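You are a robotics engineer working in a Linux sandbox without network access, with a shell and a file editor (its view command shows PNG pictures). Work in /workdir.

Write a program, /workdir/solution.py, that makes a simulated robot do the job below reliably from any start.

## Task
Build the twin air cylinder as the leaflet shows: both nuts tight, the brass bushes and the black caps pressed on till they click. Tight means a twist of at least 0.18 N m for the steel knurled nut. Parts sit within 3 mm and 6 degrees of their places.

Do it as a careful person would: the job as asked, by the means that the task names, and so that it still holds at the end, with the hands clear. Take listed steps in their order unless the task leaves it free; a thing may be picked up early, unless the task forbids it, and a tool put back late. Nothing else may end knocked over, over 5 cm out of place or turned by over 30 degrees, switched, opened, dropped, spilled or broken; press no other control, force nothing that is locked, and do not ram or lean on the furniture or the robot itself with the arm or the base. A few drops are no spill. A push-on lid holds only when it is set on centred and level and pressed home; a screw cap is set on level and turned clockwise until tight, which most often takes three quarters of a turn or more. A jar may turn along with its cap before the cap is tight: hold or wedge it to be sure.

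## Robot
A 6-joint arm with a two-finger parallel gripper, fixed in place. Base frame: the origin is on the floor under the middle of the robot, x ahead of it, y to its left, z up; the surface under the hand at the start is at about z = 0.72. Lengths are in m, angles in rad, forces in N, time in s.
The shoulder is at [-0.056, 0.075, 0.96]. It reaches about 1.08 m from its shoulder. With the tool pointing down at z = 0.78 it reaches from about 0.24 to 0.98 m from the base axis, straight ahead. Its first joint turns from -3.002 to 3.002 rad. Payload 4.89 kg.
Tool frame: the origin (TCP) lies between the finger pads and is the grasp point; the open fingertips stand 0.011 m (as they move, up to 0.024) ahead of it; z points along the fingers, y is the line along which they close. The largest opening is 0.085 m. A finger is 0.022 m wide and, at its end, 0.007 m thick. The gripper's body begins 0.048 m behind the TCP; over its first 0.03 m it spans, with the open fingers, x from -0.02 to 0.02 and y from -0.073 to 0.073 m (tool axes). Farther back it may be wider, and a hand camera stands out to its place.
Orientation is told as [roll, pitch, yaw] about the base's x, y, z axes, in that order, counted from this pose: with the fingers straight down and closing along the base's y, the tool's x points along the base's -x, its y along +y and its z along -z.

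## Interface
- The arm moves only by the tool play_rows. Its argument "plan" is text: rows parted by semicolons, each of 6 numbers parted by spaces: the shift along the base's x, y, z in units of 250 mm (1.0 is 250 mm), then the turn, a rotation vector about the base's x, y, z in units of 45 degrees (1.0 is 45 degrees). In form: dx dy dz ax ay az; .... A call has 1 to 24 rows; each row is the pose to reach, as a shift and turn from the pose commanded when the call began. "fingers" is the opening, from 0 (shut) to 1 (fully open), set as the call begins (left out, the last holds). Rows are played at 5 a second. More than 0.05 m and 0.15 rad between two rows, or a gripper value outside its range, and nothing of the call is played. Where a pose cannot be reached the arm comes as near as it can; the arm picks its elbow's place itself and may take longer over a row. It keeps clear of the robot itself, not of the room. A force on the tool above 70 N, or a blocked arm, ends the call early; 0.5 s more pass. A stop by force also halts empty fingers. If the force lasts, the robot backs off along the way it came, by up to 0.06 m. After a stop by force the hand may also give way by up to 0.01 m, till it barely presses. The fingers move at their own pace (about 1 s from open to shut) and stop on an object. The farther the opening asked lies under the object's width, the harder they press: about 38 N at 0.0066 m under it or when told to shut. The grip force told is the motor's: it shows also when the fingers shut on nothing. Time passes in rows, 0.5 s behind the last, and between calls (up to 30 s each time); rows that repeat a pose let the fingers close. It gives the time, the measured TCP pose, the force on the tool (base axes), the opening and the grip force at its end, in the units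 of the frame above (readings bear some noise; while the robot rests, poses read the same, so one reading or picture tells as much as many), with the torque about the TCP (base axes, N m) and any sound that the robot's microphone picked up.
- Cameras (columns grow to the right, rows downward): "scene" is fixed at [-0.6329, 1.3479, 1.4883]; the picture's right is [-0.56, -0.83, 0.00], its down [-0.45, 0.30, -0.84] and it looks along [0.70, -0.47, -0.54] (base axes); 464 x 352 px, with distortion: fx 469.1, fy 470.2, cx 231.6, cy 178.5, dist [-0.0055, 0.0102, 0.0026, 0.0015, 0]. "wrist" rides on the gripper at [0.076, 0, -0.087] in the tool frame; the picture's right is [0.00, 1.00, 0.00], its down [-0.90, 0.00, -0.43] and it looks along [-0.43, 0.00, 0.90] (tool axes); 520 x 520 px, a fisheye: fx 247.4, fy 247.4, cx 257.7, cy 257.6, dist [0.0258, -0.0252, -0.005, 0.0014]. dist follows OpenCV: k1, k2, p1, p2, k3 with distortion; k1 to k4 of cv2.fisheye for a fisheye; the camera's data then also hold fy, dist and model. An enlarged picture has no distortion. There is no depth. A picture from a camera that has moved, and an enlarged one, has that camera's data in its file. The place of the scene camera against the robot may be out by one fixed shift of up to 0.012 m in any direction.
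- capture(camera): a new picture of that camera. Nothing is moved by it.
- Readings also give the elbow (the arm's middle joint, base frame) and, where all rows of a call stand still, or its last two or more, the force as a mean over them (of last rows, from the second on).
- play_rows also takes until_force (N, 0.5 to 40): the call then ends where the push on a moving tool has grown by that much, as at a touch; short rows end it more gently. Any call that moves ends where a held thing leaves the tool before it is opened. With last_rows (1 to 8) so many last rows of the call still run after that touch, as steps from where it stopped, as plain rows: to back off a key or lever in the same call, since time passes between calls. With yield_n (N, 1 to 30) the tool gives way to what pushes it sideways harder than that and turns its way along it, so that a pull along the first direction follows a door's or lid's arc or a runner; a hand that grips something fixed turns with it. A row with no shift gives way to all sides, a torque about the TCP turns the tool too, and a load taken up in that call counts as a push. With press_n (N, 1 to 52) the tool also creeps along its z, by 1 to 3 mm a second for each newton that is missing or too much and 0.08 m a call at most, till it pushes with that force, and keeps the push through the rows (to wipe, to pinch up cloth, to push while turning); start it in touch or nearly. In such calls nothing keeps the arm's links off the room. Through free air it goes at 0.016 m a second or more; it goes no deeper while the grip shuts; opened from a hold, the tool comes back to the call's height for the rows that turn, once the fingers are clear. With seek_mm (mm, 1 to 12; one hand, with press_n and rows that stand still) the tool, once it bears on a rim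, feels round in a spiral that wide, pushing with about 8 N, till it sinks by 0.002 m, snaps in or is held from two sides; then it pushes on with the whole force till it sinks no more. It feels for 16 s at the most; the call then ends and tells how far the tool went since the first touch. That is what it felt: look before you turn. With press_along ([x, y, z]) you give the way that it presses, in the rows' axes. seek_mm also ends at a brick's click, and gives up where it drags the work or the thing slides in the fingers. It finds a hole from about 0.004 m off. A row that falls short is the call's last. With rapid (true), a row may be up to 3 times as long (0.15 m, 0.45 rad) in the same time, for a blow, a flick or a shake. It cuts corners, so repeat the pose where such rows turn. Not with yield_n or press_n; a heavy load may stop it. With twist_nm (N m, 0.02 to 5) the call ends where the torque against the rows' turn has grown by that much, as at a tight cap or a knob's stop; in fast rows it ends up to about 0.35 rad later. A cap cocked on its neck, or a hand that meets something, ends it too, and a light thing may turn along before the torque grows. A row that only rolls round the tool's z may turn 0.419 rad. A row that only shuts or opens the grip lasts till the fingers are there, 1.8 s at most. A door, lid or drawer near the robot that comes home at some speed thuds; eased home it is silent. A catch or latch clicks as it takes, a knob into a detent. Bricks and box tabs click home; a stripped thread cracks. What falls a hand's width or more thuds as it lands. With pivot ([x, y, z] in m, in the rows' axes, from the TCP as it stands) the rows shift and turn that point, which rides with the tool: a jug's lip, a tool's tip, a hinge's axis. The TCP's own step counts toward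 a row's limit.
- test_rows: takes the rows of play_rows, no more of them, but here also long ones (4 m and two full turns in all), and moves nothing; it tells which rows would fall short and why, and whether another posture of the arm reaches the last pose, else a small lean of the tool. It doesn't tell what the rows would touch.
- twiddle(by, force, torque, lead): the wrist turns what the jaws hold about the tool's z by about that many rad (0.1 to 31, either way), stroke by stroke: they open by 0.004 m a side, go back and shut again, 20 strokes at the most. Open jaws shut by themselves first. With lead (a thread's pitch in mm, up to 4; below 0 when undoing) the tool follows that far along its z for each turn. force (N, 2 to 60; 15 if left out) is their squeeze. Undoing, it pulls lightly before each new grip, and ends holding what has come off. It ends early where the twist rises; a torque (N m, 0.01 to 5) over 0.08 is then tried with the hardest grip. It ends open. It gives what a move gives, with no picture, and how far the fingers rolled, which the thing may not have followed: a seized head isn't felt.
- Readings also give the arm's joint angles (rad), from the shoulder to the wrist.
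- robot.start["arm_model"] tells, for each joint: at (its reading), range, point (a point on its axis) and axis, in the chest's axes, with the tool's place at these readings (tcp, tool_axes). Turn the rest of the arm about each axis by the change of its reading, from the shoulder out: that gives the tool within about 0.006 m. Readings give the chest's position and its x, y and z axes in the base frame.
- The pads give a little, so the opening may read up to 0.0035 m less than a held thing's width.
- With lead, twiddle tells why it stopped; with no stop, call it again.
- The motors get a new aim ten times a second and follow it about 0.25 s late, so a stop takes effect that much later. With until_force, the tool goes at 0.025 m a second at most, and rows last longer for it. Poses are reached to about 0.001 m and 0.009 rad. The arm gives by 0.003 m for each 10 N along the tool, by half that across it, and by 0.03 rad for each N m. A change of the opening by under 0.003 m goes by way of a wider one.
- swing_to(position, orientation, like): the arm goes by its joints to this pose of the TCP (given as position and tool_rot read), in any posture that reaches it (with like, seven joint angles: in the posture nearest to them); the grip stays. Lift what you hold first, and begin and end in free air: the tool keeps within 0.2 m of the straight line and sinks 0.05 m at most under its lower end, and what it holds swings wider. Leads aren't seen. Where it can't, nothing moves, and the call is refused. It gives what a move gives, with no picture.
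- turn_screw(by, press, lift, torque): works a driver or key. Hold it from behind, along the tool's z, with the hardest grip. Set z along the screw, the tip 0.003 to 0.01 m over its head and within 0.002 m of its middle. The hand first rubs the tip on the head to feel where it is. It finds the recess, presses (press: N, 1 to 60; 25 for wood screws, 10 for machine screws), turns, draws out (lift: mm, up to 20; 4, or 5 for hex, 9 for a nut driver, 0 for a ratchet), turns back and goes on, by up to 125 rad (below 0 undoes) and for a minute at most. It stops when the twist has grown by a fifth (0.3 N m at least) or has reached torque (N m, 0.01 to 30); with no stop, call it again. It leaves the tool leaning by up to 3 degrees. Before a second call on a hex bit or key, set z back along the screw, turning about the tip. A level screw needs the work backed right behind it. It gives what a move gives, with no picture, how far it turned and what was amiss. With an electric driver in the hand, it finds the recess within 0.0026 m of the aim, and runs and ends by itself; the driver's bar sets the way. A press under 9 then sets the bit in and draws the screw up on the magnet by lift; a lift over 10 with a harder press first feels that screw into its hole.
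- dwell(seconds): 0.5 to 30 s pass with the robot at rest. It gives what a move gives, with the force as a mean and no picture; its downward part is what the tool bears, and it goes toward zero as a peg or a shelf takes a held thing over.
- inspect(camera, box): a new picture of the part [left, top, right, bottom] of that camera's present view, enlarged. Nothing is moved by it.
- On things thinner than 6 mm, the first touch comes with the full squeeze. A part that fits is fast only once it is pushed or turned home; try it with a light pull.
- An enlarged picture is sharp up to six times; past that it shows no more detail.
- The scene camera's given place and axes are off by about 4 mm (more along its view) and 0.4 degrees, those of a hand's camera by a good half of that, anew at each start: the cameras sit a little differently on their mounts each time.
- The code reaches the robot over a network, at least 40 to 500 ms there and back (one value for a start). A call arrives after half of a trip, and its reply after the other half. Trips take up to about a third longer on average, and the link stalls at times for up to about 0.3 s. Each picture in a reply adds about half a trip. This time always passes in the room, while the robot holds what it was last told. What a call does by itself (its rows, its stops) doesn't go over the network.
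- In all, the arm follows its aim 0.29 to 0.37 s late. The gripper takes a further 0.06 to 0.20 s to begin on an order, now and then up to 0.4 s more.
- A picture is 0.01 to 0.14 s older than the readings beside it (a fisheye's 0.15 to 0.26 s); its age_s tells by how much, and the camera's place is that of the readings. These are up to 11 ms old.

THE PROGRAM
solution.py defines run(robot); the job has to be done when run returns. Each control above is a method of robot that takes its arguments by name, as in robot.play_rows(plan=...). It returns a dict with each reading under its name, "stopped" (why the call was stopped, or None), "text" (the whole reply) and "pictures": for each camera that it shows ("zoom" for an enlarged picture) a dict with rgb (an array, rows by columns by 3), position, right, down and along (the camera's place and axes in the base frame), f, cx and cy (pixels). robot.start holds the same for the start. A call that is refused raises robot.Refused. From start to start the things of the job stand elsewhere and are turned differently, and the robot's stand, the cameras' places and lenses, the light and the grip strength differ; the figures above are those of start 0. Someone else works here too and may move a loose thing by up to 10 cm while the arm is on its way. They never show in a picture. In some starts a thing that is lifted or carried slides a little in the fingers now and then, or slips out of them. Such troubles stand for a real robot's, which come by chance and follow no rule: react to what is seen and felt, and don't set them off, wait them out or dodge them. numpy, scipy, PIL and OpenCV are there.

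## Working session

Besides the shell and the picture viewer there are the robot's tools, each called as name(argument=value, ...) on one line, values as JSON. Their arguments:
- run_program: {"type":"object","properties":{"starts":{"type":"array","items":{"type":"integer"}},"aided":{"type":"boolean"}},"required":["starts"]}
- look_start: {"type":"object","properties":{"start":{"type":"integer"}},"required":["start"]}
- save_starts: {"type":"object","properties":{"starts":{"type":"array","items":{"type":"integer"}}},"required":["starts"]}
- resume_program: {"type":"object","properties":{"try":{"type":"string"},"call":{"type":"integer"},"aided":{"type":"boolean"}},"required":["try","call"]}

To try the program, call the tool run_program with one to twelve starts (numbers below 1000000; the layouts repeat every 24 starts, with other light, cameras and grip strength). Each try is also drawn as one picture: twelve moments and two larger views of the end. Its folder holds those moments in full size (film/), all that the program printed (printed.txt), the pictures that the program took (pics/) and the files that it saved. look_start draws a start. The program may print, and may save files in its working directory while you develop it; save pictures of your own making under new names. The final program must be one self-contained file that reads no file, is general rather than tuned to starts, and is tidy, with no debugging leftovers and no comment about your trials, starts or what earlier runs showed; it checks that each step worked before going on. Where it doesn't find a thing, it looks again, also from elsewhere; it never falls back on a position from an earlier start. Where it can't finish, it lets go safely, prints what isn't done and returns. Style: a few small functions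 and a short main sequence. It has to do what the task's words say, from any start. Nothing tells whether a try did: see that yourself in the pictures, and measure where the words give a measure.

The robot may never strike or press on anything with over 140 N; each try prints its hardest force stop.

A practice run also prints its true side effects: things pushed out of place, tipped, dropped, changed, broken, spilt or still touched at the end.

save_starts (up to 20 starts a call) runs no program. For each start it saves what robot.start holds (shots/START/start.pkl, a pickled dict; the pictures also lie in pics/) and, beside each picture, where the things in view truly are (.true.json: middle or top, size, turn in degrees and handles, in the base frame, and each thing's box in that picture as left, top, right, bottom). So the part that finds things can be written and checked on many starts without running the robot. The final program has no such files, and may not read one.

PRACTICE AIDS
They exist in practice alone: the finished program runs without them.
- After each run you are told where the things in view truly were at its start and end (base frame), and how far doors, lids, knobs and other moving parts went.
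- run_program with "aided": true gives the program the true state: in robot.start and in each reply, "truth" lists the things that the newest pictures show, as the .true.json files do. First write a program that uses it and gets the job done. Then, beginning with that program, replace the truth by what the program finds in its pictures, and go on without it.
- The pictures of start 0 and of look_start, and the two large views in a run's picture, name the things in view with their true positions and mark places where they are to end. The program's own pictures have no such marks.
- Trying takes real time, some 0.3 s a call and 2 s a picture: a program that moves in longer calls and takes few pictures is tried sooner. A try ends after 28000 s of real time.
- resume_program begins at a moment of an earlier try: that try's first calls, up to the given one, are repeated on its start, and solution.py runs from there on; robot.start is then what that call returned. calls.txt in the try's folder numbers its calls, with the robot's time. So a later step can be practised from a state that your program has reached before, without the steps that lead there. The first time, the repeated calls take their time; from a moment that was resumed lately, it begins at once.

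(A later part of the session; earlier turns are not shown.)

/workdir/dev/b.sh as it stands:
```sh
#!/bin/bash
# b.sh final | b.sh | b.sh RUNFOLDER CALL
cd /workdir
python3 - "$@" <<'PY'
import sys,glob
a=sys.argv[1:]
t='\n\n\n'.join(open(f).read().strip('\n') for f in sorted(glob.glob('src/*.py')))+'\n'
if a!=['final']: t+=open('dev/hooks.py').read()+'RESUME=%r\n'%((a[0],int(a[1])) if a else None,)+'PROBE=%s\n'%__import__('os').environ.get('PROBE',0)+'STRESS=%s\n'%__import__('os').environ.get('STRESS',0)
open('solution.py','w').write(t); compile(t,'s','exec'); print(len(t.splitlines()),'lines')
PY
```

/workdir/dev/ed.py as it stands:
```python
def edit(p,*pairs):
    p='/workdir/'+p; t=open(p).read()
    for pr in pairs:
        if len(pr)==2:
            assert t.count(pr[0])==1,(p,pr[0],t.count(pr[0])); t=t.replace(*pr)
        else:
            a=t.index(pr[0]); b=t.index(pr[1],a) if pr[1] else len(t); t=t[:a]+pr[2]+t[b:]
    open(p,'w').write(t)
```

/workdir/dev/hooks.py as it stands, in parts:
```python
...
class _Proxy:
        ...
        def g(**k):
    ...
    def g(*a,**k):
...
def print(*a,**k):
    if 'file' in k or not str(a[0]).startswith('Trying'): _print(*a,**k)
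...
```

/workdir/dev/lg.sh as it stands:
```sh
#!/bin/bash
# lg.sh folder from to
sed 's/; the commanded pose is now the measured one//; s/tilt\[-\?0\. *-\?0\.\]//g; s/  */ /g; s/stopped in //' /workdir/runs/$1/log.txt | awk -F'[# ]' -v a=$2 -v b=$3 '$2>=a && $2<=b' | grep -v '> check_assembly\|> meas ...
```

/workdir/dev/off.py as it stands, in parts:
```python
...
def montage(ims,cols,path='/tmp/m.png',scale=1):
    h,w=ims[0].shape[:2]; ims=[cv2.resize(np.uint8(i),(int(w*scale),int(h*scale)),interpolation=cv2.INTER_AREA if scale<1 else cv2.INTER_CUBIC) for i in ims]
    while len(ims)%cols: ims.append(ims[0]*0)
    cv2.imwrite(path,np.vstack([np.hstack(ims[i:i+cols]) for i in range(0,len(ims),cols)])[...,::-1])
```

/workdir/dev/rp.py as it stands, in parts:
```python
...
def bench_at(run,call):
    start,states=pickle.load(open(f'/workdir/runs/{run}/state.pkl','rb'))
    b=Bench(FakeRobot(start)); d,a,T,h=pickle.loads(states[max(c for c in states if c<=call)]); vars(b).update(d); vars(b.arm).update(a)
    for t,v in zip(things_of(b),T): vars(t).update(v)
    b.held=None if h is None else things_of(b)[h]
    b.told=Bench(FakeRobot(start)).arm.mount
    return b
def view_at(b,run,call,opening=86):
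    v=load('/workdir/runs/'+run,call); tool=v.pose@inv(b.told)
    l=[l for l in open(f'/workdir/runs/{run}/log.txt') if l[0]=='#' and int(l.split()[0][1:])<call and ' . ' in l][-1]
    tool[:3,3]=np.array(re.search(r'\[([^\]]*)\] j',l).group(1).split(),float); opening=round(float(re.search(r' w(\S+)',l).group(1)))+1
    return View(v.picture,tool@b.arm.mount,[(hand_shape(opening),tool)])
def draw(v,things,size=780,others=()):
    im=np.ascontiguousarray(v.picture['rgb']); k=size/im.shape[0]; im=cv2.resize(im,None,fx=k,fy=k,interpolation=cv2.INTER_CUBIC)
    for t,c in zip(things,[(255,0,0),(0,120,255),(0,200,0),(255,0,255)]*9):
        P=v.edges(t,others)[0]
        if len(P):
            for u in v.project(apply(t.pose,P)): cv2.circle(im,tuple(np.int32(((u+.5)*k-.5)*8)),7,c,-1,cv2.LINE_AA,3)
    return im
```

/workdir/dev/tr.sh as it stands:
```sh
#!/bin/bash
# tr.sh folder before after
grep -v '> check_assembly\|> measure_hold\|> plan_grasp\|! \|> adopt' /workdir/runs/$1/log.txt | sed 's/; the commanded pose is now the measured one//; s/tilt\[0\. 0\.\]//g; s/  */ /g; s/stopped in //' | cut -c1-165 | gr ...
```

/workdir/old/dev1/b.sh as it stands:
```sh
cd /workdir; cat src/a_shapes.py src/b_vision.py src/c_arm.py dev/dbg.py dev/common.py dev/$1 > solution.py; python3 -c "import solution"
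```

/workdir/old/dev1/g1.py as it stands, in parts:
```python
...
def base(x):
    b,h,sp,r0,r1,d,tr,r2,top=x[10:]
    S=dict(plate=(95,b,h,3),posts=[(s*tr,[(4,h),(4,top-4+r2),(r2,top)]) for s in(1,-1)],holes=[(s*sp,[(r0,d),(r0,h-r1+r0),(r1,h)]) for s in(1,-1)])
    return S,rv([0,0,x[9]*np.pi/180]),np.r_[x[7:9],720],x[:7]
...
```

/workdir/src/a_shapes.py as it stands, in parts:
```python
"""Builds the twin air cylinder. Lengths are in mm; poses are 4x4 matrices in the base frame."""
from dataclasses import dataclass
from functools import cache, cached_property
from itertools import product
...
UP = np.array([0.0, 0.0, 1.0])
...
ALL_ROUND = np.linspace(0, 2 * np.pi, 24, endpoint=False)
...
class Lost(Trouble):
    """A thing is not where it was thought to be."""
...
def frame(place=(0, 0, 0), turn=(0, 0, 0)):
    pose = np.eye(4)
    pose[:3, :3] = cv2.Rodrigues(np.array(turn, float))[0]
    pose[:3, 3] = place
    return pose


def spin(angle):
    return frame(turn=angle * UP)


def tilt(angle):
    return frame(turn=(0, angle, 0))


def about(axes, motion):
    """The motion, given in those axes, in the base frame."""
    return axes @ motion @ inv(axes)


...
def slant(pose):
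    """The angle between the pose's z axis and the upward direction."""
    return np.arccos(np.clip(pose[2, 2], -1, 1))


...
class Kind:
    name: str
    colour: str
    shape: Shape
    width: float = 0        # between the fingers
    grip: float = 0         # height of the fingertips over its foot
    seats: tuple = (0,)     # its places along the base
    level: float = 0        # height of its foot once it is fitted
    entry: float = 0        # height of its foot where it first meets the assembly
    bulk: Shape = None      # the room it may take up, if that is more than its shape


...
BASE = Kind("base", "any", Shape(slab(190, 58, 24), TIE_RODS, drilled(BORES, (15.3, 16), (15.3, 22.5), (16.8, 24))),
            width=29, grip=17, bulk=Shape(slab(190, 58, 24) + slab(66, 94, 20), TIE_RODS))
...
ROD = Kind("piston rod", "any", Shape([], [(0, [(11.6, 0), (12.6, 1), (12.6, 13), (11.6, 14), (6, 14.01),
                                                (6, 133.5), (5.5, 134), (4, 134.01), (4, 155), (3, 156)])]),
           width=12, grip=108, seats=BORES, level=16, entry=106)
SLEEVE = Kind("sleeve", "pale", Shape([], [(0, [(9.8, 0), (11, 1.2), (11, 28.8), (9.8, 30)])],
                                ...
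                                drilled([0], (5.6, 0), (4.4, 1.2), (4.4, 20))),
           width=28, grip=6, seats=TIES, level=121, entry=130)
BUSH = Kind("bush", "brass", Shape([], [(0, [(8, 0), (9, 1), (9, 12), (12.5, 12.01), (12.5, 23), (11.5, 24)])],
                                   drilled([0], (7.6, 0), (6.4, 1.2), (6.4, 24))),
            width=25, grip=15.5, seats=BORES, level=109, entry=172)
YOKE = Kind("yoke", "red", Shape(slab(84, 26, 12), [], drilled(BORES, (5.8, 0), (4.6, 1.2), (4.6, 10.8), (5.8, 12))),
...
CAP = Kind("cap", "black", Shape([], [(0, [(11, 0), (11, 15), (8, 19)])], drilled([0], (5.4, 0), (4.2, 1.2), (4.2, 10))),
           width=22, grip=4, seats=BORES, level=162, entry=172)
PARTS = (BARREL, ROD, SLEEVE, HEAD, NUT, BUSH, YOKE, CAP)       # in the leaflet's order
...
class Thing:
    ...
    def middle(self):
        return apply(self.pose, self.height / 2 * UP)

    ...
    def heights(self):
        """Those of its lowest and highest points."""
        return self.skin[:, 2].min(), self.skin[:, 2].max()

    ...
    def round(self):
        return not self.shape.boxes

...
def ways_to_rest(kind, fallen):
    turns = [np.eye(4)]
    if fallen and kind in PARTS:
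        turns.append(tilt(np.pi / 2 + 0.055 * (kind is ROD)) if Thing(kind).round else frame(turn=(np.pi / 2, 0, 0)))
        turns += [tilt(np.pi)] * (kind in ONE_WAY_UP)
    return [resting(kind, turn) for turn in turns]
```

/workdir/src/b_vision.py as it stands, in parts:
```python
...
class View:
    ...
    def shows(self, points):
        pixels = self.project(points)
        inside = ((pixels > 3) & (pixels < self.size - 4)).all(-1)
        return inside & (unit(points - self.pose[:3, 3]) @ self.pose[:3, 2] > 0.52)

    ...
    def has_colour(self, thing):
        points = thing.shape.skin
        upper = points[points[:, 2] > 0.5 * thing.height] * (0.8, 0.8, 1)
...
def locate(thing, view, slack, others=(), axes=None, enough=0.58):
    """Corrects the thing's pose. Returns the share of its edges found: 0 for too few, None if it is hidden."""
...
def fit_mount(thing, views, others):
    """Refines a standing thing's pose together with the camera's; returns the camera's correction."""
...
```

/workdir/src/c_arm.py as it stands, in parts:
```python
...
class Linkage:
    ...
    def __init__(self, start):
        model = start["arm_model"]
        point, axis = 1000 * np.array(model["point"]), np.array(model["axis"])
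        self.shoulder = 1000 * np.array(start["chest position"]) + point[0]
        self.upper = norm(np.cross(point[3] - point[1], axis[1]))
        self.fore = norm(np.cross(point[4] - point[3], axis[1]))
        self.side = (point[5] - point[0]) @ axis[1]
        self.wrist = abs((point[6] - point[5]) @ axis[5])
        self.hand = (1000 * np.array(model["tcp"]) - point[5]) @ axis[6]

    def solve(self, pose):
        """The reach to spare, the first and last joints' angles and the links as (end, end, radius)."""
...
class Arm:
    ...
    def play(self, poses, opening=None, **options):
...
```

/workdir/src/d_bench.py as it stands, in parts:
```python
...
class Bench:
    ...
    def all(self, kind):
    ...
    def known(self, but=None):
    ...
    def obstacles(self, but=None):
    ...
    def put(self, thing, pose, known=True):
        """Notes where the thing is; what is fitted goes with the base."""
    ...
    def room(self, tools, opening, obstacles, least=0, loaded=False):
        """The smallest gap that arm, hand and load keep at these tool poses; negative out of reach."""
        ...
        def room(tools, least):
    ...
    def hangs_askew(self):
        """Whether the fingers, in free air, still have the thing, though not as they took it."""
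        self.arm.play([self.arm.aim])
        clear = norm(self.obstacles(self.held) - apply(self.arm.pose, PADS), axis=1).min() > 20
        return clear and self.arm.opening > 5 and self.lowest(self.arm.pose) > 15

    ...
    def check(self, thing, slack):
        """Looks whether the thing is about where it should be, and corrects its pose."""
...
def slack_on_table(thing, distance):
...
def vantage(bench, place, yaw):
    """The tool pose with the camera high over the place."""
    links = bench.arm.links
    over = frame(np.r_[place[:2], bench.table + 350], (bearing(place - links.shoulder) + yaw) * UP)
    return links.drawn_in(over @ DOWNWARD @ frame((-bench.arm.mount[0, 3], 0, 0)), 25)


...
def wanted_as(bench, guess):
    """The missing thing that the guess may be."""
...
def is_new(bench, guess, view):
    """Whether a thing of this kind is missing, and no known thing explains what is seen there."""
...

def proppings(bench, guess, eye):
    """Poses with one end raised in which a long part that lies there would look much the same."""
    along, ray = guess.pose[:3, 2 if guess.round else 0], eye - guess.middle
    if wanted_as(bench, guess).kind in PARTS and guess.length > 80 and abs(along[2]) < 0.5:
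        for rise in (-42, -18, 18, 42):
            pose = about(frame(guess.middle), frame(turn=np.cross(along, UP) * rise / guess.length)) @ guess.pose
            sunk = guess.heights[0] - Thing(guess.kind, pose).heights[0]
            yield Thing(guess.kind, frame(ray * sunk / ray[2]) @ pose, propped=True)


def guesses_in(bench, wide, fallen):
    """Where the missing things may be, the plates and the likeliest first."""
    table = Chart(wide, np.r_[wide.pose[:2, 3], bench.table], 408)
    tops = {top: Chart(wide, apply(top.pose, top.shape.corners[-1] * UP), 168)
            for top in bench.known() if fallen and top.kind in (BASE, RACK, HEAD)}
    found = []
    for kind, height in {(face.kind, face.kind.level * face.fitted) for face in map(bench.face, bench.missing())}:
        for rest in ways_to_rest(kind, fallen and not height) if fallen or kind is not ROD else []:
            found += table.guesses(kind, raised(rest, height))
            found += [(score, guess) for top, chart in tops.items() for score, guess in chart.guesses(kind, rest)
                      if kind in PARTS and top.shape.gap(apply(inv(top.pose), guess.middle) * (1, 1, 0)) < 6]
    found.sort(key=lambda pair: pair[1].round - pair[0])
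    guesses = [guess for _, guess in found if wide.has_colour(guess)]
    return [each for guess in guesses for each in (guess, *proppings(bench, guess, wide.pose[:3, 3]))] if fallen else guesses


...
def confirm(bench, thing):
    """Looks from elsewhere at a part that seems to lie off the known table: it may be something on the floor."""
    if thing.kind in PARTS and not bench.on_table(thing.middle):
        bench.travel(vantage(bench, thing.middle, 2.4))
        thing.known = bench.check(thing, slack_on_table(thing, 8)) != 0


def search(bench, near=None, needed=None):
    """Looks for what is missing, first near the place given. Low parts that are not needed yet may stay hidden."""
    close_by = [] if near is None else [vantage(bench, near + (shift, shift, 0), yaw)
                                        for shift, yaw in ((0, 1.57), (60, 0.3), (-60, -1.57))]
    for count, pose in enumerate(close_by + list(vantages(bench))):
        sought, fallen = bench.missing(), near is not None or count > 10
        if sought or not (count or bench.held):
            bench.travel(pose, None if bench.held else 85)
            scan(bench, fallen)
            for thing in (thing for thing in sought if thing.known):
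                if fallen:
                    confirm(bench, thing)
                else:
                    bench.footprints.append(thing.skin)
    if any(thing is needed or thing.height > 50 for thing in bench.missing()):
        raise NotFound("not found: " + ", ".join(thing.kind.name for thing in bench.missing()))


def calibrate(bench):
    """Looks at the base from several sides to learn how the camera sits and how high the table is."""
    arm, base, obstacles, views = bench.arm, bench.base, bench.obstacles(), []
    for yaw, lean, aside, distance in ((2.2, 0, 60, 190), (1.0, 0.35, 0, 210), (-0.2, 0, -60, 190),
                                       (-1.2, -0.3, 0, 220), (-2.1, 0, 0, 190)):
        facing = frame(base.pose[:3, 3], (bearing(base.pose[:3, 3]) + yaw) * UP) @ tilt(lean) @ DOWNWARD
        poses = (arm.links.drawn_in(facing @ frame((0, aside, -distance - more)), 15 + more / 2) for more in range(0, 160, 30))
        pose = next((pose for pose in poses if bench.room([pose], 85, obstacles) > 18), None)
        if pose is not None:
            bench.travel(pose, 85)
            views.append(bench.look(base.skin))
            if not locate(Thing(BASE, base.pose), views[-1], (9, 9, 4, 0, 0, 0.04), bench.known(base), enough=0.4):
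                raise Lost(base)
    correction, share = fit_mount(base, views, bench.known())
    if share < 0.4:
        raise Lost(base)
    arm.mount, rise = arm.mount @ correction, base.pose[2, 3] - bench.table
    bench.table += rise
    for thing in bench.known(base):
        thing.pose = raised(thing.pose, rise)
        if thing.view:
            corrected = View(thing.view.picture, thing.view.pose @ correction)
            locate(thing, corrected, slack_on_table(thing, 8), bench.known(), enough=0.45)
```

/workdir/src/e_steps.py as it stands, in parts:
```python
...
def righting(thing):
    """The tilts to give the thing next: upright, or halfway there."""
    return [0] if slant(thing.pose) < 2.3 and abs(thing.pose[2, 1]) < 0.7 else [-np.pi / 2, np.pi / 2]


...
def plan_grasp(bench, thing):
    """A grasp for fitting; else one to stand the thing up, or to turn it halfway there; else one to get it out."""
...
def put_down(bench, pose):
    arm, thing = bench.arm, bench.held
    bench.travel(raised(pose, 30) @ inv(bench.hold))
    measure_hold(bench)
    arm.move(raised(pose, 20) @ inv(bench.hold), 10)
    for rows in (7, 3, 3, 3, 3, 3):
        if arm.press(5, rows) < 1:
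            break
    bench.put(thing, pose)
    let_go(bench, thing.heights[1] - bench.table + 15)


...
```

View /tmp/m.png

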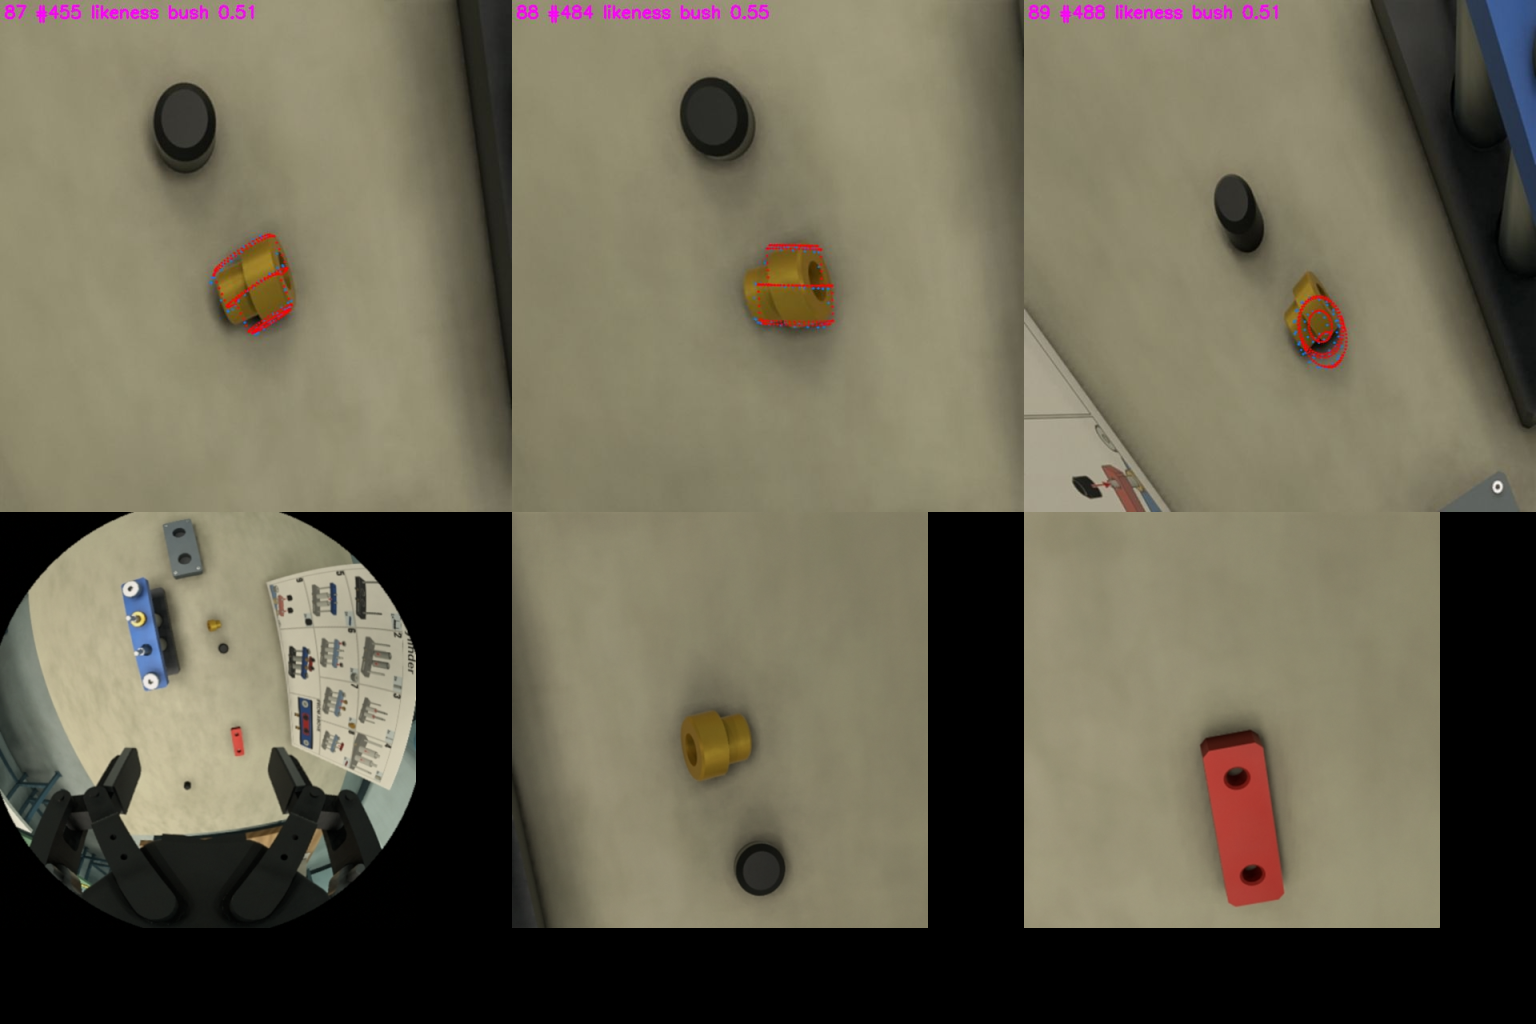

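```bash
cd /workdir && cp -r src old/src5 && cat > /tmp/e.py <<'E'
exec(open('/workdir/dev/ed.py').read())
edit('src/a_shapes.py',
("""    bulk: Shape = None      # the room""","""    slopes: tuple = (0,)    # the slopes that its axis may have when it lies on its side
    bulk: Shape = None      # the room"""),
("level=16, entry=106)","level=16, entry=106, slopes=(-0.055,))"),
("level=121, entry=130)","level=121, entry=130, slopes=(0, 0.63))"),
("level=109, entry=172)","level=109, entry=172, slopes=(0, 0.3))"),
("level=162, entry=172)","level=162, entry=172, slopes=(0, -0.64))"),
("""        turns.append(tilt(np.pi / 2 + 0.055 * (kind is ROD)) if Thing(kind).round else frame(turn=(np.pi / 2, 0, 0)))
""","""        turns += [tilt(np.pi / 2 - slope) if Thing(kind).round else frame(turn=(np.pi / 2, 0, 0)) for slope in kind.slopes]
"""),
("from dataclasses import dataclass\n","from contextlib import suppress\nfrom dataclasses import dataclass\n"))
edit('src/c_arm.py',
("""        self.hand = (1000 * np.array(model["tcp"]) - point[5]) @ axis[6]
""","""        self.hand = (1000 * np.array(model["tcp"]) - point[5]) @ axis[6]
        self.reach = self.upper + self.fore + self.hand
"""))
edit('src/d_bench.py',
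("""        self.arm.play([self.arm.aim])
        clear =""","""        with suppress(Trouble):
            self.arm.play([self.arm.aim])
        clear ="""),
("""    guesses = [guess for _, guess in found if wide.has_colour(guess)]
""","""    links = bench.arm.links
    guesses = [guess for _, guess in found if norm(guess.middle - links.shoulder) < links.reach + 100 and wide.has_colour(guess)]
"""),
("thing.known = bench.check(thing, slack_on_table(thing, 8)) != 0","thing.known = bool(bench.check(thing, slack_on_table(thing, 8)))"),
("""        if sought or not (count or bench.held):
""","""        if (sought or not (count or bench.held)) and bench.room([pose], 85, bench.obstacles(bench.held)) > 5:
"""),
("""            if not locate(Thing(BASE, base.pose), views[-1]""","    arm.mount, rise =","""    correction = fit_mount(base, views, bench.known(base))
    if not all(locate(Thing(BASE, base.pose), view, (1, 1, 1, 0, 0, 0), bench.known(base), enough=0.55) for view in views):
        raise Lost(base)
"""))
edit('src/e_steps.py',("slant(thing.pose) < 2.3 and","slant(thing.pose) < 2 and"))
E
python3 /tmp/e.py && cat dev/off.py && cat > /tmp/t.py <<'E'
exec(open('/workdir/dev/rp.py').read())
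run='023_start47'
b=bench_at(run,443); L=b.arm.links; print(L.upper,L.fore,L.hand,L.wrist,L.side,L.reach)
t=b.held; b.held=None; t.known=False
for cw,cz in ((447,448),(451,452),(454,455),(483,484),(487,488),(498,499)):
    wide=view_at(b,run,cw); v=view_at(b,run,cz)
    G=guesses_in(b,wide,True)
    print(cw,[(g.middle.round(),round(slant(g.pose),2),round(locate(g,v,slack_on_table(g,6),b.known(),enough=0) or 0,2)) for g in G if is_new(b,g,wide) and v.shows(g.skin).all()])
E
dev/b.sh final; python3 /tmp/t.py
```

```text
import os,sys,glob,json,pickle,time
os.environ['OMP_NUM_THREADS']='1'
for _f in sorted(glob.glob('/workdir/src/*.py')): exec(compile(open(_f).read(),_f,'exec'))
np.set_printoptions(precision=2,suppress=True,linewidth=200)
KN={k.name.split()[-1]:k for k in PARTS+(BASE,)}
def truth(s):
    T={}
    for f in glob.glob(f'/workdir/shots/{s%24}/pics/*.true.json'):
        J=json.load(open(f)); J=J if isinstance(J,list) else J['things']
        for t in J: T[(t['name'],tuple(t['centre']))]=t
    out=[]
    for t in T.values():
        k=t['name'].split()[-1]; y=np.radians(t['yaw'])
        if k in KN and k!='leaflet': out.append(Thing(KN[k],frame(np.r_[t['centre'][:2],t['foot_top_z'][0]]*1000,y*UP)@frame((0,9*(k=='base'),0))))
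    a,b=[t.pose[:3,3] for t in out if t.kind is ROD]
    out.append(Thing(RACK,frame(np.r_[(a+b)[:2]/2,720],np.arctan2(*(a-b)[1::-1])*UP)))
    return out
def start_of(s): return pickle.load(open(f'/workdir/shots/{s}/start.pkl','rb'))
def survey_views(s):
    S,log=pickle.load(open(f'/workdir/runs/015_start{s}/log.pkl','rb'))
    return [View(p,pose@m,[(hand_shape(86),pose)]) for p,pose,m,*_ in log]
def montage(ims,cols,path='/tmp/m.png',scale=1):
    h,w=ims[0].shape[:2]; ims=[cv2.resize(np.uint8(i),(int(w*scale),int(h*scale)),interpolation=cv2.INTER_AREA if scale<1 else cv2.INTER_CUBIC) for i in ims]
    while len(ims)%cols: ims.append(ims[0]*0)
    cv2.imwrite(path,np.vstack([np.hstack(ims[i:i+cols]) for i in range(0,len(ims),cols)])[...,::-1])
1583 lines
425.0161133187995 391.977491407487 242.00988999999998 99.92946999999998 134.03313 1059.0034947262866
447 [(array([ 620., -113.,  732.]), np.float64(0.0), np.float64(0.47)), (array([ 621., -114.,  732.]), np.float64(3.14), np.float64(0.46)), (array([ 621., -116.,  733.]), np.float64(1.57), np.float64(0.49)), (array([ 621., -114.,  732.]), np.float64(1.27), np.float64(0.5)), (array([ 614., -134.,  732.]), np.float64(1.27), np.float64(0.31))]
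451 [(array([ 627., -112.,  732.]), np.float64(0.0), np.float64(0.44)), (array([ 618., -113.,  732.]), np.float64(3.14), np.float64(0.44)), (array([ 621., -113.,  732.]), np.float64(1.27), np.float64(0.5)), (array([618., -91., 733.]), np.float64(1.57), np.float64(0.41)), (array([618., -94., 732.]), np.float64(1.27), np.float64(0.33))]
454 [(array([ 615., -115.,  732.]), np.float64(0.0), np.float64(0.43)), (array([ 618., -114.,  733.]), np.float64(1.57), np.float64(0.51)), (array([ 619., -109.,  732.]), np.float64(3.14), np.float64(0.49)), (array([ 613., -133.,  732.]), np.float64(1.27), np.float64(0.3))]
483 [(array([ 619., -112.,  732.]), np.float64(0.0), np.float64(0.45)), (array([ 619., -114.,  732.]), np.float64(3.14), np.float64(0.48)), (array([ 620., -111.,  732.]), np.float64(1.27), np.float64(0.46)), (array([ 620., -112.,  733.]), np.float64(1.57), np.float64(0.55)), (array([ 619., -132.,  732.]), np.float64(1.27), np.float64(0.37))]
487 [(array([ 617., -124.,  732.]), np.float64(0.0), np.float64(0.51)), (array([ 617., -115.,  733.]), np.float64(1.57), np.float64(0.45)), (array([ 617., -122.,  732.]), np.float64(1.27), np.float64(0.41)), (array([ 620., -110.,  732.]), np.float64(3.14), np.float64(0.43)), (array([611., -92., 733.]), np.float64(1.57), np.float64(0.25))]
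498 [(array([ 634., -112.,  732.]), np.float64(3.14), np.float64(0.45)), (array([ 619., -111.,  732.]), np.float64(3.14), np.float64(0.46)), (array([ 633., -112.,  732.]), np.float64(0.0), np.float64(0.51)), (array([ 711., -122.,  853.]), np.float64(0.0), np.float64(0.44)), (array([ 619., -112.,  732.]), np.float64(1.27), np.float64(0.89)), (array([ 627., -111.,  733.]), np.float64(1.57), np.float64(0.43))]
```

```bash
cd /workdir && cat > /tmp/e.py <<'E'
exec(open('/workdir/dev/ed.py').read())
edit('src/d_bench.py',
("def proppings(","def guesses_in(",'''def lookalikes(bench, guess, eye):
    """Poses in which a lying part would look much the same from afar: a short one turned, a long one propped up."""
    along, ray, middle = guess.pose[:3, 2 if guess.round else 0], eye - guess.middle, frame(guess.middle)
    if guess.length < 40 and not guess.same_all_round:
        yield from (Thing(guess.kind, about(middle, spin(yaw)) @ guess.pose) for yaw in ALL_ROUND[3::3])
    if wanted_as(bench, guess).kind in PARTS and guess.length > 80 and abs(along[2]) < 0.5:
        for rise in (-42, -18, 18, 42):
            pose = about(middle, frame(turn=np.cross(along, UP) * rise / guess.length)) @ guess.pose
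            sunk = guess.heights[0] - Thing(guess.kind, pose).heights[0]
            yield Thing(guess.kind, frame(ray * sunk / ray[2]) @ pose, propped=True)


'''),("*proppings(bench","*lookalikes(bench"))
E
python3 /tmp/e.py; cat > /tmp/t.py <<'E'
exec(open('/workdir/dev/rp.py').read())
run='023_start47'
b=bench_at(run,443)
t=b.held; b.held=None; t.known=False
ims=[]
for cw,cz in ((447,448),(451,452),(454,455),(483,484),(487,488),(498,499)):
    wide=view_at(b,run,cw); v=view_at(b,run,cz); t0=time.time()
    G=guesses_in(b,wide,True); t1=time.time()
    R=[(round(float(locate(g,v,slack_on_table(g,6),b.known(),enough=0) or 0),2),round(float(slant(g.pose)),2),g) for g in G if is_new(b,g,wide) and v.shows(g.skin).all()]
    R.sort(key=lambda r:-r[0]); print(cw,len(G),len(R),[r[:2] for r in R[:5]],R[0][2].middle,'%.1f %.1f'%(t1-t0,time.time()-t1)); ims.append(draw(v,[R[0][2]],500))
montage(ims,3)
b.put(t,R[0][2].pose); t0=time.time(); g=plan_grasp(b,t); print(g.tool,g.via,time.time()-t0)
E
python3 /tmp/t.py; cat dev/fall.py
```

```text
447 129 26 [(0.83, 1.27), (0.81, 1.27), (0.58, 1.57), (0.56, 1.57), (0.53, 1.57)] [ 618.32 -112.74  732.  ] 4.6 8.4
451 124 26 [(0.89, 1.27), (0.89, 1.27), (0.5, 1.27), (0.5, 1.27), (0.47, 1.27)] [ 618.45 -112.85  732.  ] 4.8 6.6
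454 37 18 [(0.64, 1.57), (0.64, 1.57), (0.55, 1.57), (0.53, 1.57), (0.52, 1.57)] [ 614.26 -117.03  732.56] 4.5 5.6
483 67 26 [(0.89, 1.27), (0.89, 1.27), (0.58, 1.57), (0.56, 1.57), (0.55, 1.57)] [ 617.97 -112.97  732.  ] 4.7 9.4
487 66 26 [(0.61, 1.27), (0.56, 1.27), (0.53, 1.57), (0.51, 0.0), (0.48, 1.57)] [ 617.77 -116.73  732.  ] 4.8 8.1
498 81 20 [(0.91, 1.27), (0.9, 1.27), (0.89, 1.27), (0.51, 0.0), (0.48, 1.27)] [ 618.2  -113.36  732.  ] 4.9 8.0
[[  -0.99   -0.05    0.1   624.33]
 [  -0.05    1.      0.01 -113.04]
 [  -0.1     0.     -1.    747.75]
 [   0.      0.      0.      1.  ]] [[   0.     -0.97    0.26  577.42]
 [   0.      0.26    0.97 -161.44]
 [  -1.      0.      0.    732.56]
 [   0.      0.      0.      1.  ]] 8.244766473770142
# planner dry run with fallen parts at random places
__name__='x'
exec(open('/workdir/dev/plan.py').read())
for s in map(int,sys.argv[1:]):
    rng=np.random.default_rng(s); T=truth(s); note=[]
    for t in T:
        if t.kind in PARTS and rng.random()<.5:
            for _ in range(100):
                W=ways_to_rest(t.kind,True); i=rng.integers(1,len(W)); p=frame(np.r_[t.pose[:2,3]+rng.uniform(-70,70,2),720],rng.uniform(0,7)*UP)@W[i]
                if norm(p[:2,3]-(60,0))<900 and all(t.shape.gap(apply(inv(p),u.skin)).min()>3 for u in T+[Thing(LEAFLET,L[s%24])] if u is not t): t.pose=p; note.append(t.kind.name[-6:]+str(i)); break
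    t0=time.time(); o=sim(s,T); print(s,'%.0fs'%(time.time()-t0),note,'\n   ','; '.join(o).replace(' skew0.0','').replace('lean',''),flush=True)
```

View /tmp/m.png

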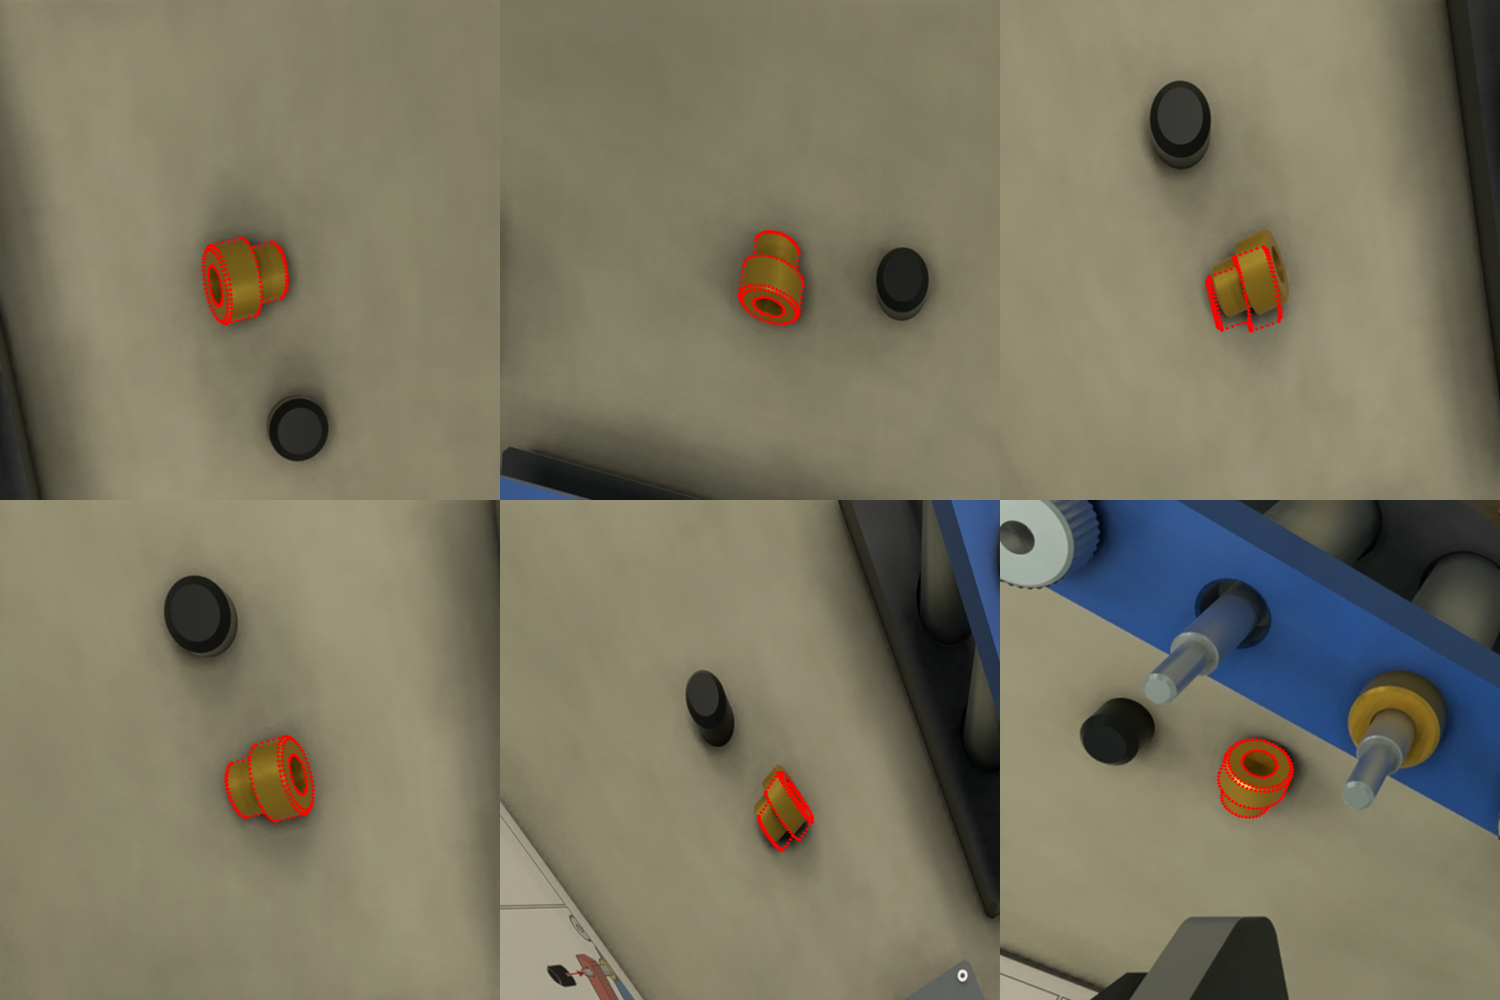

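```bash
cd /workdir && dev/b.sh 023_start47 442; sed -n '440,444p' runs/023_start47/calls.txt
```

```text
1704 lines
440 810.7 s play_rows
441 812.1 s play_rows
442 814.7 s play_rows
443 815.7 s play_rows
444 817.0 s play_rows
```

resume_program(try="023_start47", call=442)

```text
start 47: the program ran to its end; ended at 1225 s after 259 calls; force stops 0; side effects: none; picture: runs/024_start47/film.png
truly, at the start (base frame, m): cylinder base middle [0.744, -0.121, 0.785], turned 89.0 degrees; blue cylinder head middle [0.546, 0.022, 0.73], turned 95.0 degrees; red yoke middle [0.605, 0.181, 0.726], turned 91.0 degrees; cylinder barrel middle [0.915, -0.163, 0.765], turned -52.0 degrees; piston rod middle [0.65, -0.335, 0.803], turned 90.0 degrees; white stop sleeve middle [0.87, -0.105, 0.735], turned 177.0 degrees; cylinder barrel middle [0.493, -0.353, 0.765], turned -137.0 degrees; piston rod middle [0.65, -0.265, 0.803], turned 90.0 degrees; white stop sleeve middle [0.762, -0.316, 0.735], turned 81.0 degrees; steel knurled nut middle [0.687, 0.253, 0.73], turned 1.0 degrees; brass guide bush middle [0.612, -0.11, 0.732], turned -79.0 degrees; black buffer cap middle [0.607, -0.059, 0.729], turned -164.0 degrees; steel knurled nut middle [0.67, 0.016, 0.73], turned -150.0 degrees; brass guide bush middle [0.694, 0.377, 0.732], turned 33.0 degrees; black buffer cap middle [0.77, 0.309, 0.729], turned -26.0 degrees; leaflet middle [0.376, 0.007, 0.853], turned 95.0 degrees
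truly, at the end (base frame, m): cylinder base middle [0.745, -0.121, 0.785], turned 89.0 degrees; blue cylinder head middle [0.737, -0.121, 0.831], turned 89.0 degrees; red yoke middle [0.737, -0.121, 0.876], turned 89.0 degrees; cylinder barrel middle [0.736, -0.147, 0.781], turned -50.0 degrees; cylinder barrel middle [0.737, -0.095, 0.781], turned -123.0 degrees; steel knurled nut middle [0.735, -0.197, 0.851], turned -23.0 degrees; brass guide bush middle [0.737, -0.095, 0.841], turned 1.0 degrees; black buffer cap middle [0.738, -0.095, 0.892], turned -165.0 degrees; steel knurled nut middle [0.738, -0.045, 0.851], turned -10.0 degrees; brass guide bush middle [0.736, -0.147, 0.841], turned -15.0 degrees; black buffer cap middle [0.737, -0.147, 0.892], turned -57.0 degrees; leaflet middle [0.376, 0.007, 0.853], turned 95.0 degrees
The cylinder is built.
troubles 3 calls 701 clock 1225 cpu 48
```

```bash
cd /workdir && dev/tr.sh 024_start47 5 9
```

```text
#442 t0 == STEP tighten nut cpu1
#442 t0 > tighten nut+76
#442 t0 > reach_for_nut nut+76
#443 t817 . play 6 {'fingers': 0.424} [738.3 -45.3 928.4] j-2.23 F [0.48, 0.67, 0.16] Tz -0.04 w35.8 
#443 t817 TROUBLE the bush is not in the fingers
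#443 t817 > recover
#444 t818 . play 1 [738.2 -45.4 928.4] j-2.23 F [0.18, 0.29, 0.05] Tz -0.02 w35.8 
#445 t820 . play 2 [736.7 -47. 948.1] j-2.24 F [-0.1, 0.0, 0.2] Tz 0.0 w35.8 
#445 t820 > search
#445 t820 > set_aside
#445 t820 > put_down
#446 t823 . play 10 [729.4 59.3 790.4] j-2.47 F [-0.2, -0.7, -0.2] Tz -0.01 w35.8 
#447 t823 see measure_hold bush 0.01 [729.9 58.7 751.2] tilt[1. 4.] yaw135.0 d [ 0. -0. -0.] f001
#447 t823 see measure_hold bush 0.01 [729.9 58.7 751.2] tilt[1. 4.] yaw135.0 d [ 0. -0. -0.] f002
--
#562 t966 . play 1 {'fingers': 0.353} [ 736.2 -147. 868.3] j-1.46 F [0.16, -0.22, 0.21] Tz 0.01 w30.4 
#563 t967 . play 1 [ 735.7 -147.9 871.2] j-1.46 F [-0.2, 0.3, -0.6] Tz 0.0 w30.4 
#564 t968 . play 1 {'fingers': 0.0} [ 735.7 -147.9 871.3] j-1.46 F [0.15, 0.16, 0.21] Tz 0.03 w24.2 
#565 t970 . play 5 {'press_n': 20} [ 736. -147.7 865.9] j-1.46 F [-2.71, 0.94, 12.35] Tz 0.05 w24.2 
#566 t973 . play 10 {'press_n': 2} [ 736. -147.6 865.9] j-1.46 F [-0.73, 0.41, 3.67] Tz 0.05 w24.2 
#566 t973 TROUBLE the bush did not click
#566 t973 > recover
#567 t975 . play 9 [ 736.3 -147. 948.7] j-1.46 F [-0.4, 0.6, 0.2] Tz -0.01 w24.2 pop 
#567 t975 > search
#567 t975 > fit bush-26
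#567 t975 > line_up bush-26 109
#568 t977 . play 4 [ 737.1 -146.6 967.3] j-1.44 F [-0.43, 0.07, -0.19] Tz -0.05 w24.2 
#569 t977 see check_assembly head 0.90 [ 736.9 -121. 821.1] yaw88.8 d [-0.1 0.2 0. ] f006
#570 t977 see measure_hold bush 0.92 [ 737.7 -145.6 930.5] tilt[-0. -0.] yaw59.0 d [0.6 0.9 5. ] f007
#570 t977 hold [ 1.2 -0.1 -36.8] tilt[-2. 2.] yaw0.0
--
#580 t994 > pick_up bush+26
#580 t994 grasp [730.5 60.2 759.3] yaw0.0 open39 via None
#581 t1000 . play 15 {'fingers': 0.459} [731.2 57.9 785.3] j-1.16 F [-0.2, -0.7, 0.1] Tz 0.01 w39.6 
#582 t1000 see pick_up bush 0.00 [730.5 60.2 720.1] yaw135.0 d [0. 0. 0.] f011
#582 t1000 see pick_up bush 0.00 [730.5 60.2 744.1] tilt[-0. 0.] yaw0.0 d [0. 0. 0.] f012
#582 t1000 TROUBLE the bush is not where it should be
#582 t1000 > recover
#583 t1002 . play 1 {'fingers': 0.536} [731.2 57.9 785.5] j-1.16 F [0.08, 0.1, 0.01] Tz 0.02 w45.4 
#584 t1006 . play 15 [730.3 60.2 935.9] j-1.16 F [-0.1, 0.7, 0.6] Tz 0.06 w45.4 
#584 t1006 > search bush+26
#585 t1009 . play 8 {'fingers': 1.0} [ 722.7 138.3 1072.6] j-1.65 F [-0.55, -0.09, 0.24] Tz 0.01 w85.3 
#585 t1009 > scan 1
#587 t1009 see likeness bush 0.91 [ 607.3 -113.3 728.4] tilt[954. 40.] yaw2.4 d [-1. -2.3 0. ] True f013
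#587 t1009 see likeness bush 0.91 [ 607.3 -113.3 728.4] tilt[955. 40.] yaw2.4 d [-4.4 5.8 0. ] True f014
#587 t1009 see likeness bush 0.51 [ 622.4 -124.8 728.4] tilt[ 11. 955.] yaw89.4 d [ 2.6 -2.3 0. ] True f015
```

```bash
cd /workdir && dev/lg.sh 024_start47 587 640 150 | grep -v likeness | head -90
```

```text
#587 at [ 607.3 -113.3 728.4] tilt[955. 40.] yaw2.4
#587 > fit bush+26
#587 > pick_up bush+26
#587 grasp [ 624.9 -112.6 747.8] tilt[100. 4.] yaw2.4 open39 via [ 574.5 -160.2 732.6] tilt[500. 866.] yaw60.0
#588 . play 18 {fingers: 0.459} [ 623.9 -108.3 795.7] j-0.49 F [-0.7, -0.3, 0.9] w39.2 
#589 see pick_up bush 0.92 [ 606.3 -113.1 728.4] tilt[954. 48.] yaw2.9 d [-1. 0.2 0. ] f021
#589 see pick_up bush 0.47 [ 629.5 -115.4 735.5] tilt[-954. -48.] yaw2.9 d [-0.8 -3. 0. ] f022
#590 . swin 1 [ 624.5 -112. 778.8] j-0.50 F [0.0, -0.8, -0.2] w39.2 
#591 . play 3 [ 624.5 -111.9 778.9] j-0.50 F [0.13, 0.03, 0.21] w39.2 
#592 . play 7 {until_force: 7} [ 625.1 -112. 748. ] j-0.50 F [-0.1, 0.1, 0.7] w39.2 
#593 . play 1 {fingers: 0.0} [ 624.2 -111.4 747.8] j-0.50 F [0.23, 0.28, -0.17] w24.7 
#593 grasp [ 624.9 -112.6 747.8] tilt[100. 4.] yaw2.4 open39 via [ 574.5 -160.2 732.6] tilt[500. 866.] yaw60.0
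#594 . play 4 [ 624.1 -111.4 793.6] j-0.50 F [-0.6, 0.3, -0.2] w24.7 
#594 > put_down
#595 . play 18 [ 584.4 -138.3 775.7] j-1.46 F [1.0, -0.7, -1.0] w24.7 
#596 see measure_hold bush 0.88 [ 573. -158.3 762.3] tilt[497. 868.] yaw60.1 d [ 0. -0.2 -0.2] f023
#596 hold [-19.8 -0.1 -17.7] tilt[978. 3.] yaw-0.2
#597 . play 1 [ 586.7 -138.9 766.1] j-1.46 F [-0.4, 0.7, 0.4] w24.7 
#598 . play 7 {press_n: 5} [ 586.4 -138.9 753.4] j-1.46 F [-0.13, 0.17, -0.17] w24.7 
#599 . play 3 {press_n: 5} [ 586.6 -139.1 748.2] j-1.46 F [0.2, 0.0, -0.15] w24.7 
#600 . play 3 {press_n: 5} [ 586.7 -139. 745.7] j-1.46 F [-0.76, 0.29, 2.63] w24.7 
#601 . play 3 {press_n: 5} [ 586.8 -139. 745.7] j-1.46 F [-1.3, 0.32, 5.17] w24.7 
#601 > let_go 40.0
#602 . play 1 {fingers: 0.4} [ 586.8 -139. 745.7] j-1.46 F [-0.24, -0.26, 0.22] w33.8 
#603 . play 4 [ 586.1 -137.6 785.6] j-1.46 F [0.9, 0.4, -0.1] w33.8 
#603 > pick_up bush+26
#603 grasp [ 588.5 -136. 748.3] tilt[-322. -558.] yaw-120.0 open39 via [ 580.5 -149.8 720.1] yaw90.0
#604 . play 24 {fingers: 0.459} [ 587.8 -136.8 851.1] j1.16 F [-0.2, 0.2, -0.3] w39.6 
#605 . play 10 {fingers: 0.459} [ 589. -133.8 790. ] j1.96 F [-0.3, -0.1, -0.5] w39.6 
#606 see pick_up bush 0.97 [ 574.3 -158.7 732.6] tilt[493. 870.] yaw60.5 d [-0.2 1.6 0. ] f024
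#606 see pick_up bush 0.30 [ 591.4 -136.1 732.6] tilt[-710. -704.] yaw44.7 d [4.9 3.3 0. ] f025
#607 . swin 1 [ 588.4 -134.7 777.1] j1.95 F [1.1, -0.8, -0.3] w39.6 
#608 . play 3 [ 588.4 -134.6 777.2] j1.95 F [-0.12, -0.27, -0.06] w39.6 
#609 . play 6 {until_force: 7} [ 589. -132.5 747.7] j1.95 F [-0.8, 0.2, -0.1] w39.6 
#610 . play 1 {fingers: 0.0} [ 589. -132.5 747.8] j1.95 F [0.05, 0.19, 0.07] w24.7 
#610 grasp [ 588.5 -136. 748.3] tilt[-322. -558.] yaw-120.0 open39 via [ 580.5 -149.8 720.1] yaw90.0
#611 . play 4 [ 587.9 -133.4 792.5] j1.95 F [-0.4, 0.1, -0.7] w24.7 
#611 > put_down
#612 . play 23 [ 578.7 -166.5 780. ] j0.56 F [0.8, -0.2, -0.2] w24.7 
#613 see measure_hold bush 0.97 [ 578.8 -150.8 749.6] tilt[ 2. -1.] yaw89.8 d [-0.2 0.5 -0.3] f026
#613 hold [ 13. -0.2 -31.6] tilt[-761. 7.] yaw180.0
#614 . play 1 [ 578.9 -166.5 770.2] j0.55 F [0.8, 1.3, -1.3] w24.7 
#615 . play 7 {press_n: 5} [ 578.9 -166.3 760.6] j0.55 F [-0.01, -0.13, -0.58] w24.7 
#616 . play 3 {press_n: 5} [ 579. -166.5 757.7] j0.55 F [-0.26, -0.04, -0.64] w24.7 
#617 . play 3 {press_n: 5} [ 578.8 -166.3 753.6] j0.55 F [-0.07, -0.18, -0.39] w24.7 
#618 . play 3 {press_n: 5} [ 578.8 -166.2 750.2] j0.55 F [0.0, -0.08, -0.01] w24.7 
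#619 . play 3 {press_n: 5} [ 578.8 -166.3 750.1] j0.55 F [-0.43, 0.38, 3.96] w24.7 
#619 > let_go 39.0
#620 . play 1 {fingers: 0.4} [ 578.8 -166.3 750.2] j0.55 F [-0.18, -0.05, -0.06] w34.6 
#621 . play 3 [ 579. -166.3 786.1] j0.55 F [0.3, -0.2, -0.2] w34.6 
#621 > pick_up bush+26
#621 grasp [ 580.5 -149.8 759.3]  open39 via None
#622 . play 18 {fingers: 0.459} [ 579.6 -150.7 789. ] j0.52 F [-0.4, 0.7, -0.2] w39.6 
#623 see pick_up bush 0.96 [ 579.3 -151. 720.1] yaw90.0 d [-1.2 -1.1 0. ] f027
#623 see pick_up bush 0.40 [ 579.6 -151.6 744.1]  d [-0.9 -1.8 0. ] f028
#624 . swin 1 [ 579.4 -150.6 774.6] j0.52 F [0.3, -1.1, 0.5] w39.6 
#625 . play 3 [ 579.3 -150.7 774.7] j0.51 F [0.06, -0.09, -0.11] w39.6 
#626 . play 4 {until_force: 7} [ 580.5 -151.4 759.8] j0.51 F [-1.1, 0.0, 0.0] w39.6 
#627 . play 1 {fingers: 0.0} [ 580.4 -151.3 759.8] j0.51 F [-0.04, 0.35, 0.07] w24.6 
#627 grasp [ 580.5 -149.8 759.3]  open39 via None
#628 . play 3 [ 577.2 -150.2 789.5] j0.51 F [-0.4, -0.6, 0.6] w24.6 
#628 > line_up bush+26 109
#629 . play 11 [738.9 -93.9 966.8] j0.47 F [0.29, 0.15, -0.18] w24.6 
#630 see check_assembly head 0.93 [ 737.1 -121. 821.1] yaw88.9 d [0.1 0. 0. ] f029
#631 see measure_hold bush 0.92 [738.5 -93.5 927.1] tilt[-3. 4.] yaw-46.1 d [ 0. -0.1 -0. ] f030
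#631 hold [ -0.8 -0.1 -39.7] tilt[-0. 4.] 
#632 . play 2 [738.6 -94.5 941.2] j0.47 F [0.5, -0.1, -0.2] w24.6 
#633 . swin 1 [738.1 -95.9 935.4] j0.47 F [-0.4, 0.6, -0.4] w24.6 
#633 > sink bush+26 109
#634 . play 24 {press_n: 6} [737.9 -95.4 875.8] j0.47 F [0.22, -0.15, -0.48] w24.6 
#635 . play 2 {press_n: 6} [738.2 -95.6 870.5] j0.47 F [-0.05, -0.09, -0.43] w24.6 
#636 . play 2 {press_n: 6} [737.9 -95.7 868.8] j0.47 F [-0.86, 0.22, 3.43] w24.6 snap 
#637 . play 2 {press_n: 6} [737.9 -95.7 868.8] j0.47 F [-1.88, 0.57, 5.41] w24.6 
#637 > press_till_click bush+26
#637 > let_go 182
#638 . play 1 {fingers: 0.4} [737.9 -95.6 868.8] j0.47 F [0.16, -0.18, -0.03] w34.4 
#639 . play 5 [738.6 -95.3 927.2] j0.47 F [-0.5, -0.5, -1.3] w34.4 
#639 > look_on_guide bush+26
#640 . play 1 [738.6 -95.4 927.1] j0.47 F [0.02, 0.04, 0.35] w34.4 
```

```bash
cd /workdir && cat > /tmp/e.py <<'E'
exec(open('/workdir/dev/ed.py').read())
edit('src/e_steps.py',("for rows in (7, 3, 3, 3, 3, 3):","for rows in [7] + 8 * [3]:"))
E
python3 /tmp/e.py; dev/b.sh
```

```text
1704 lines
```

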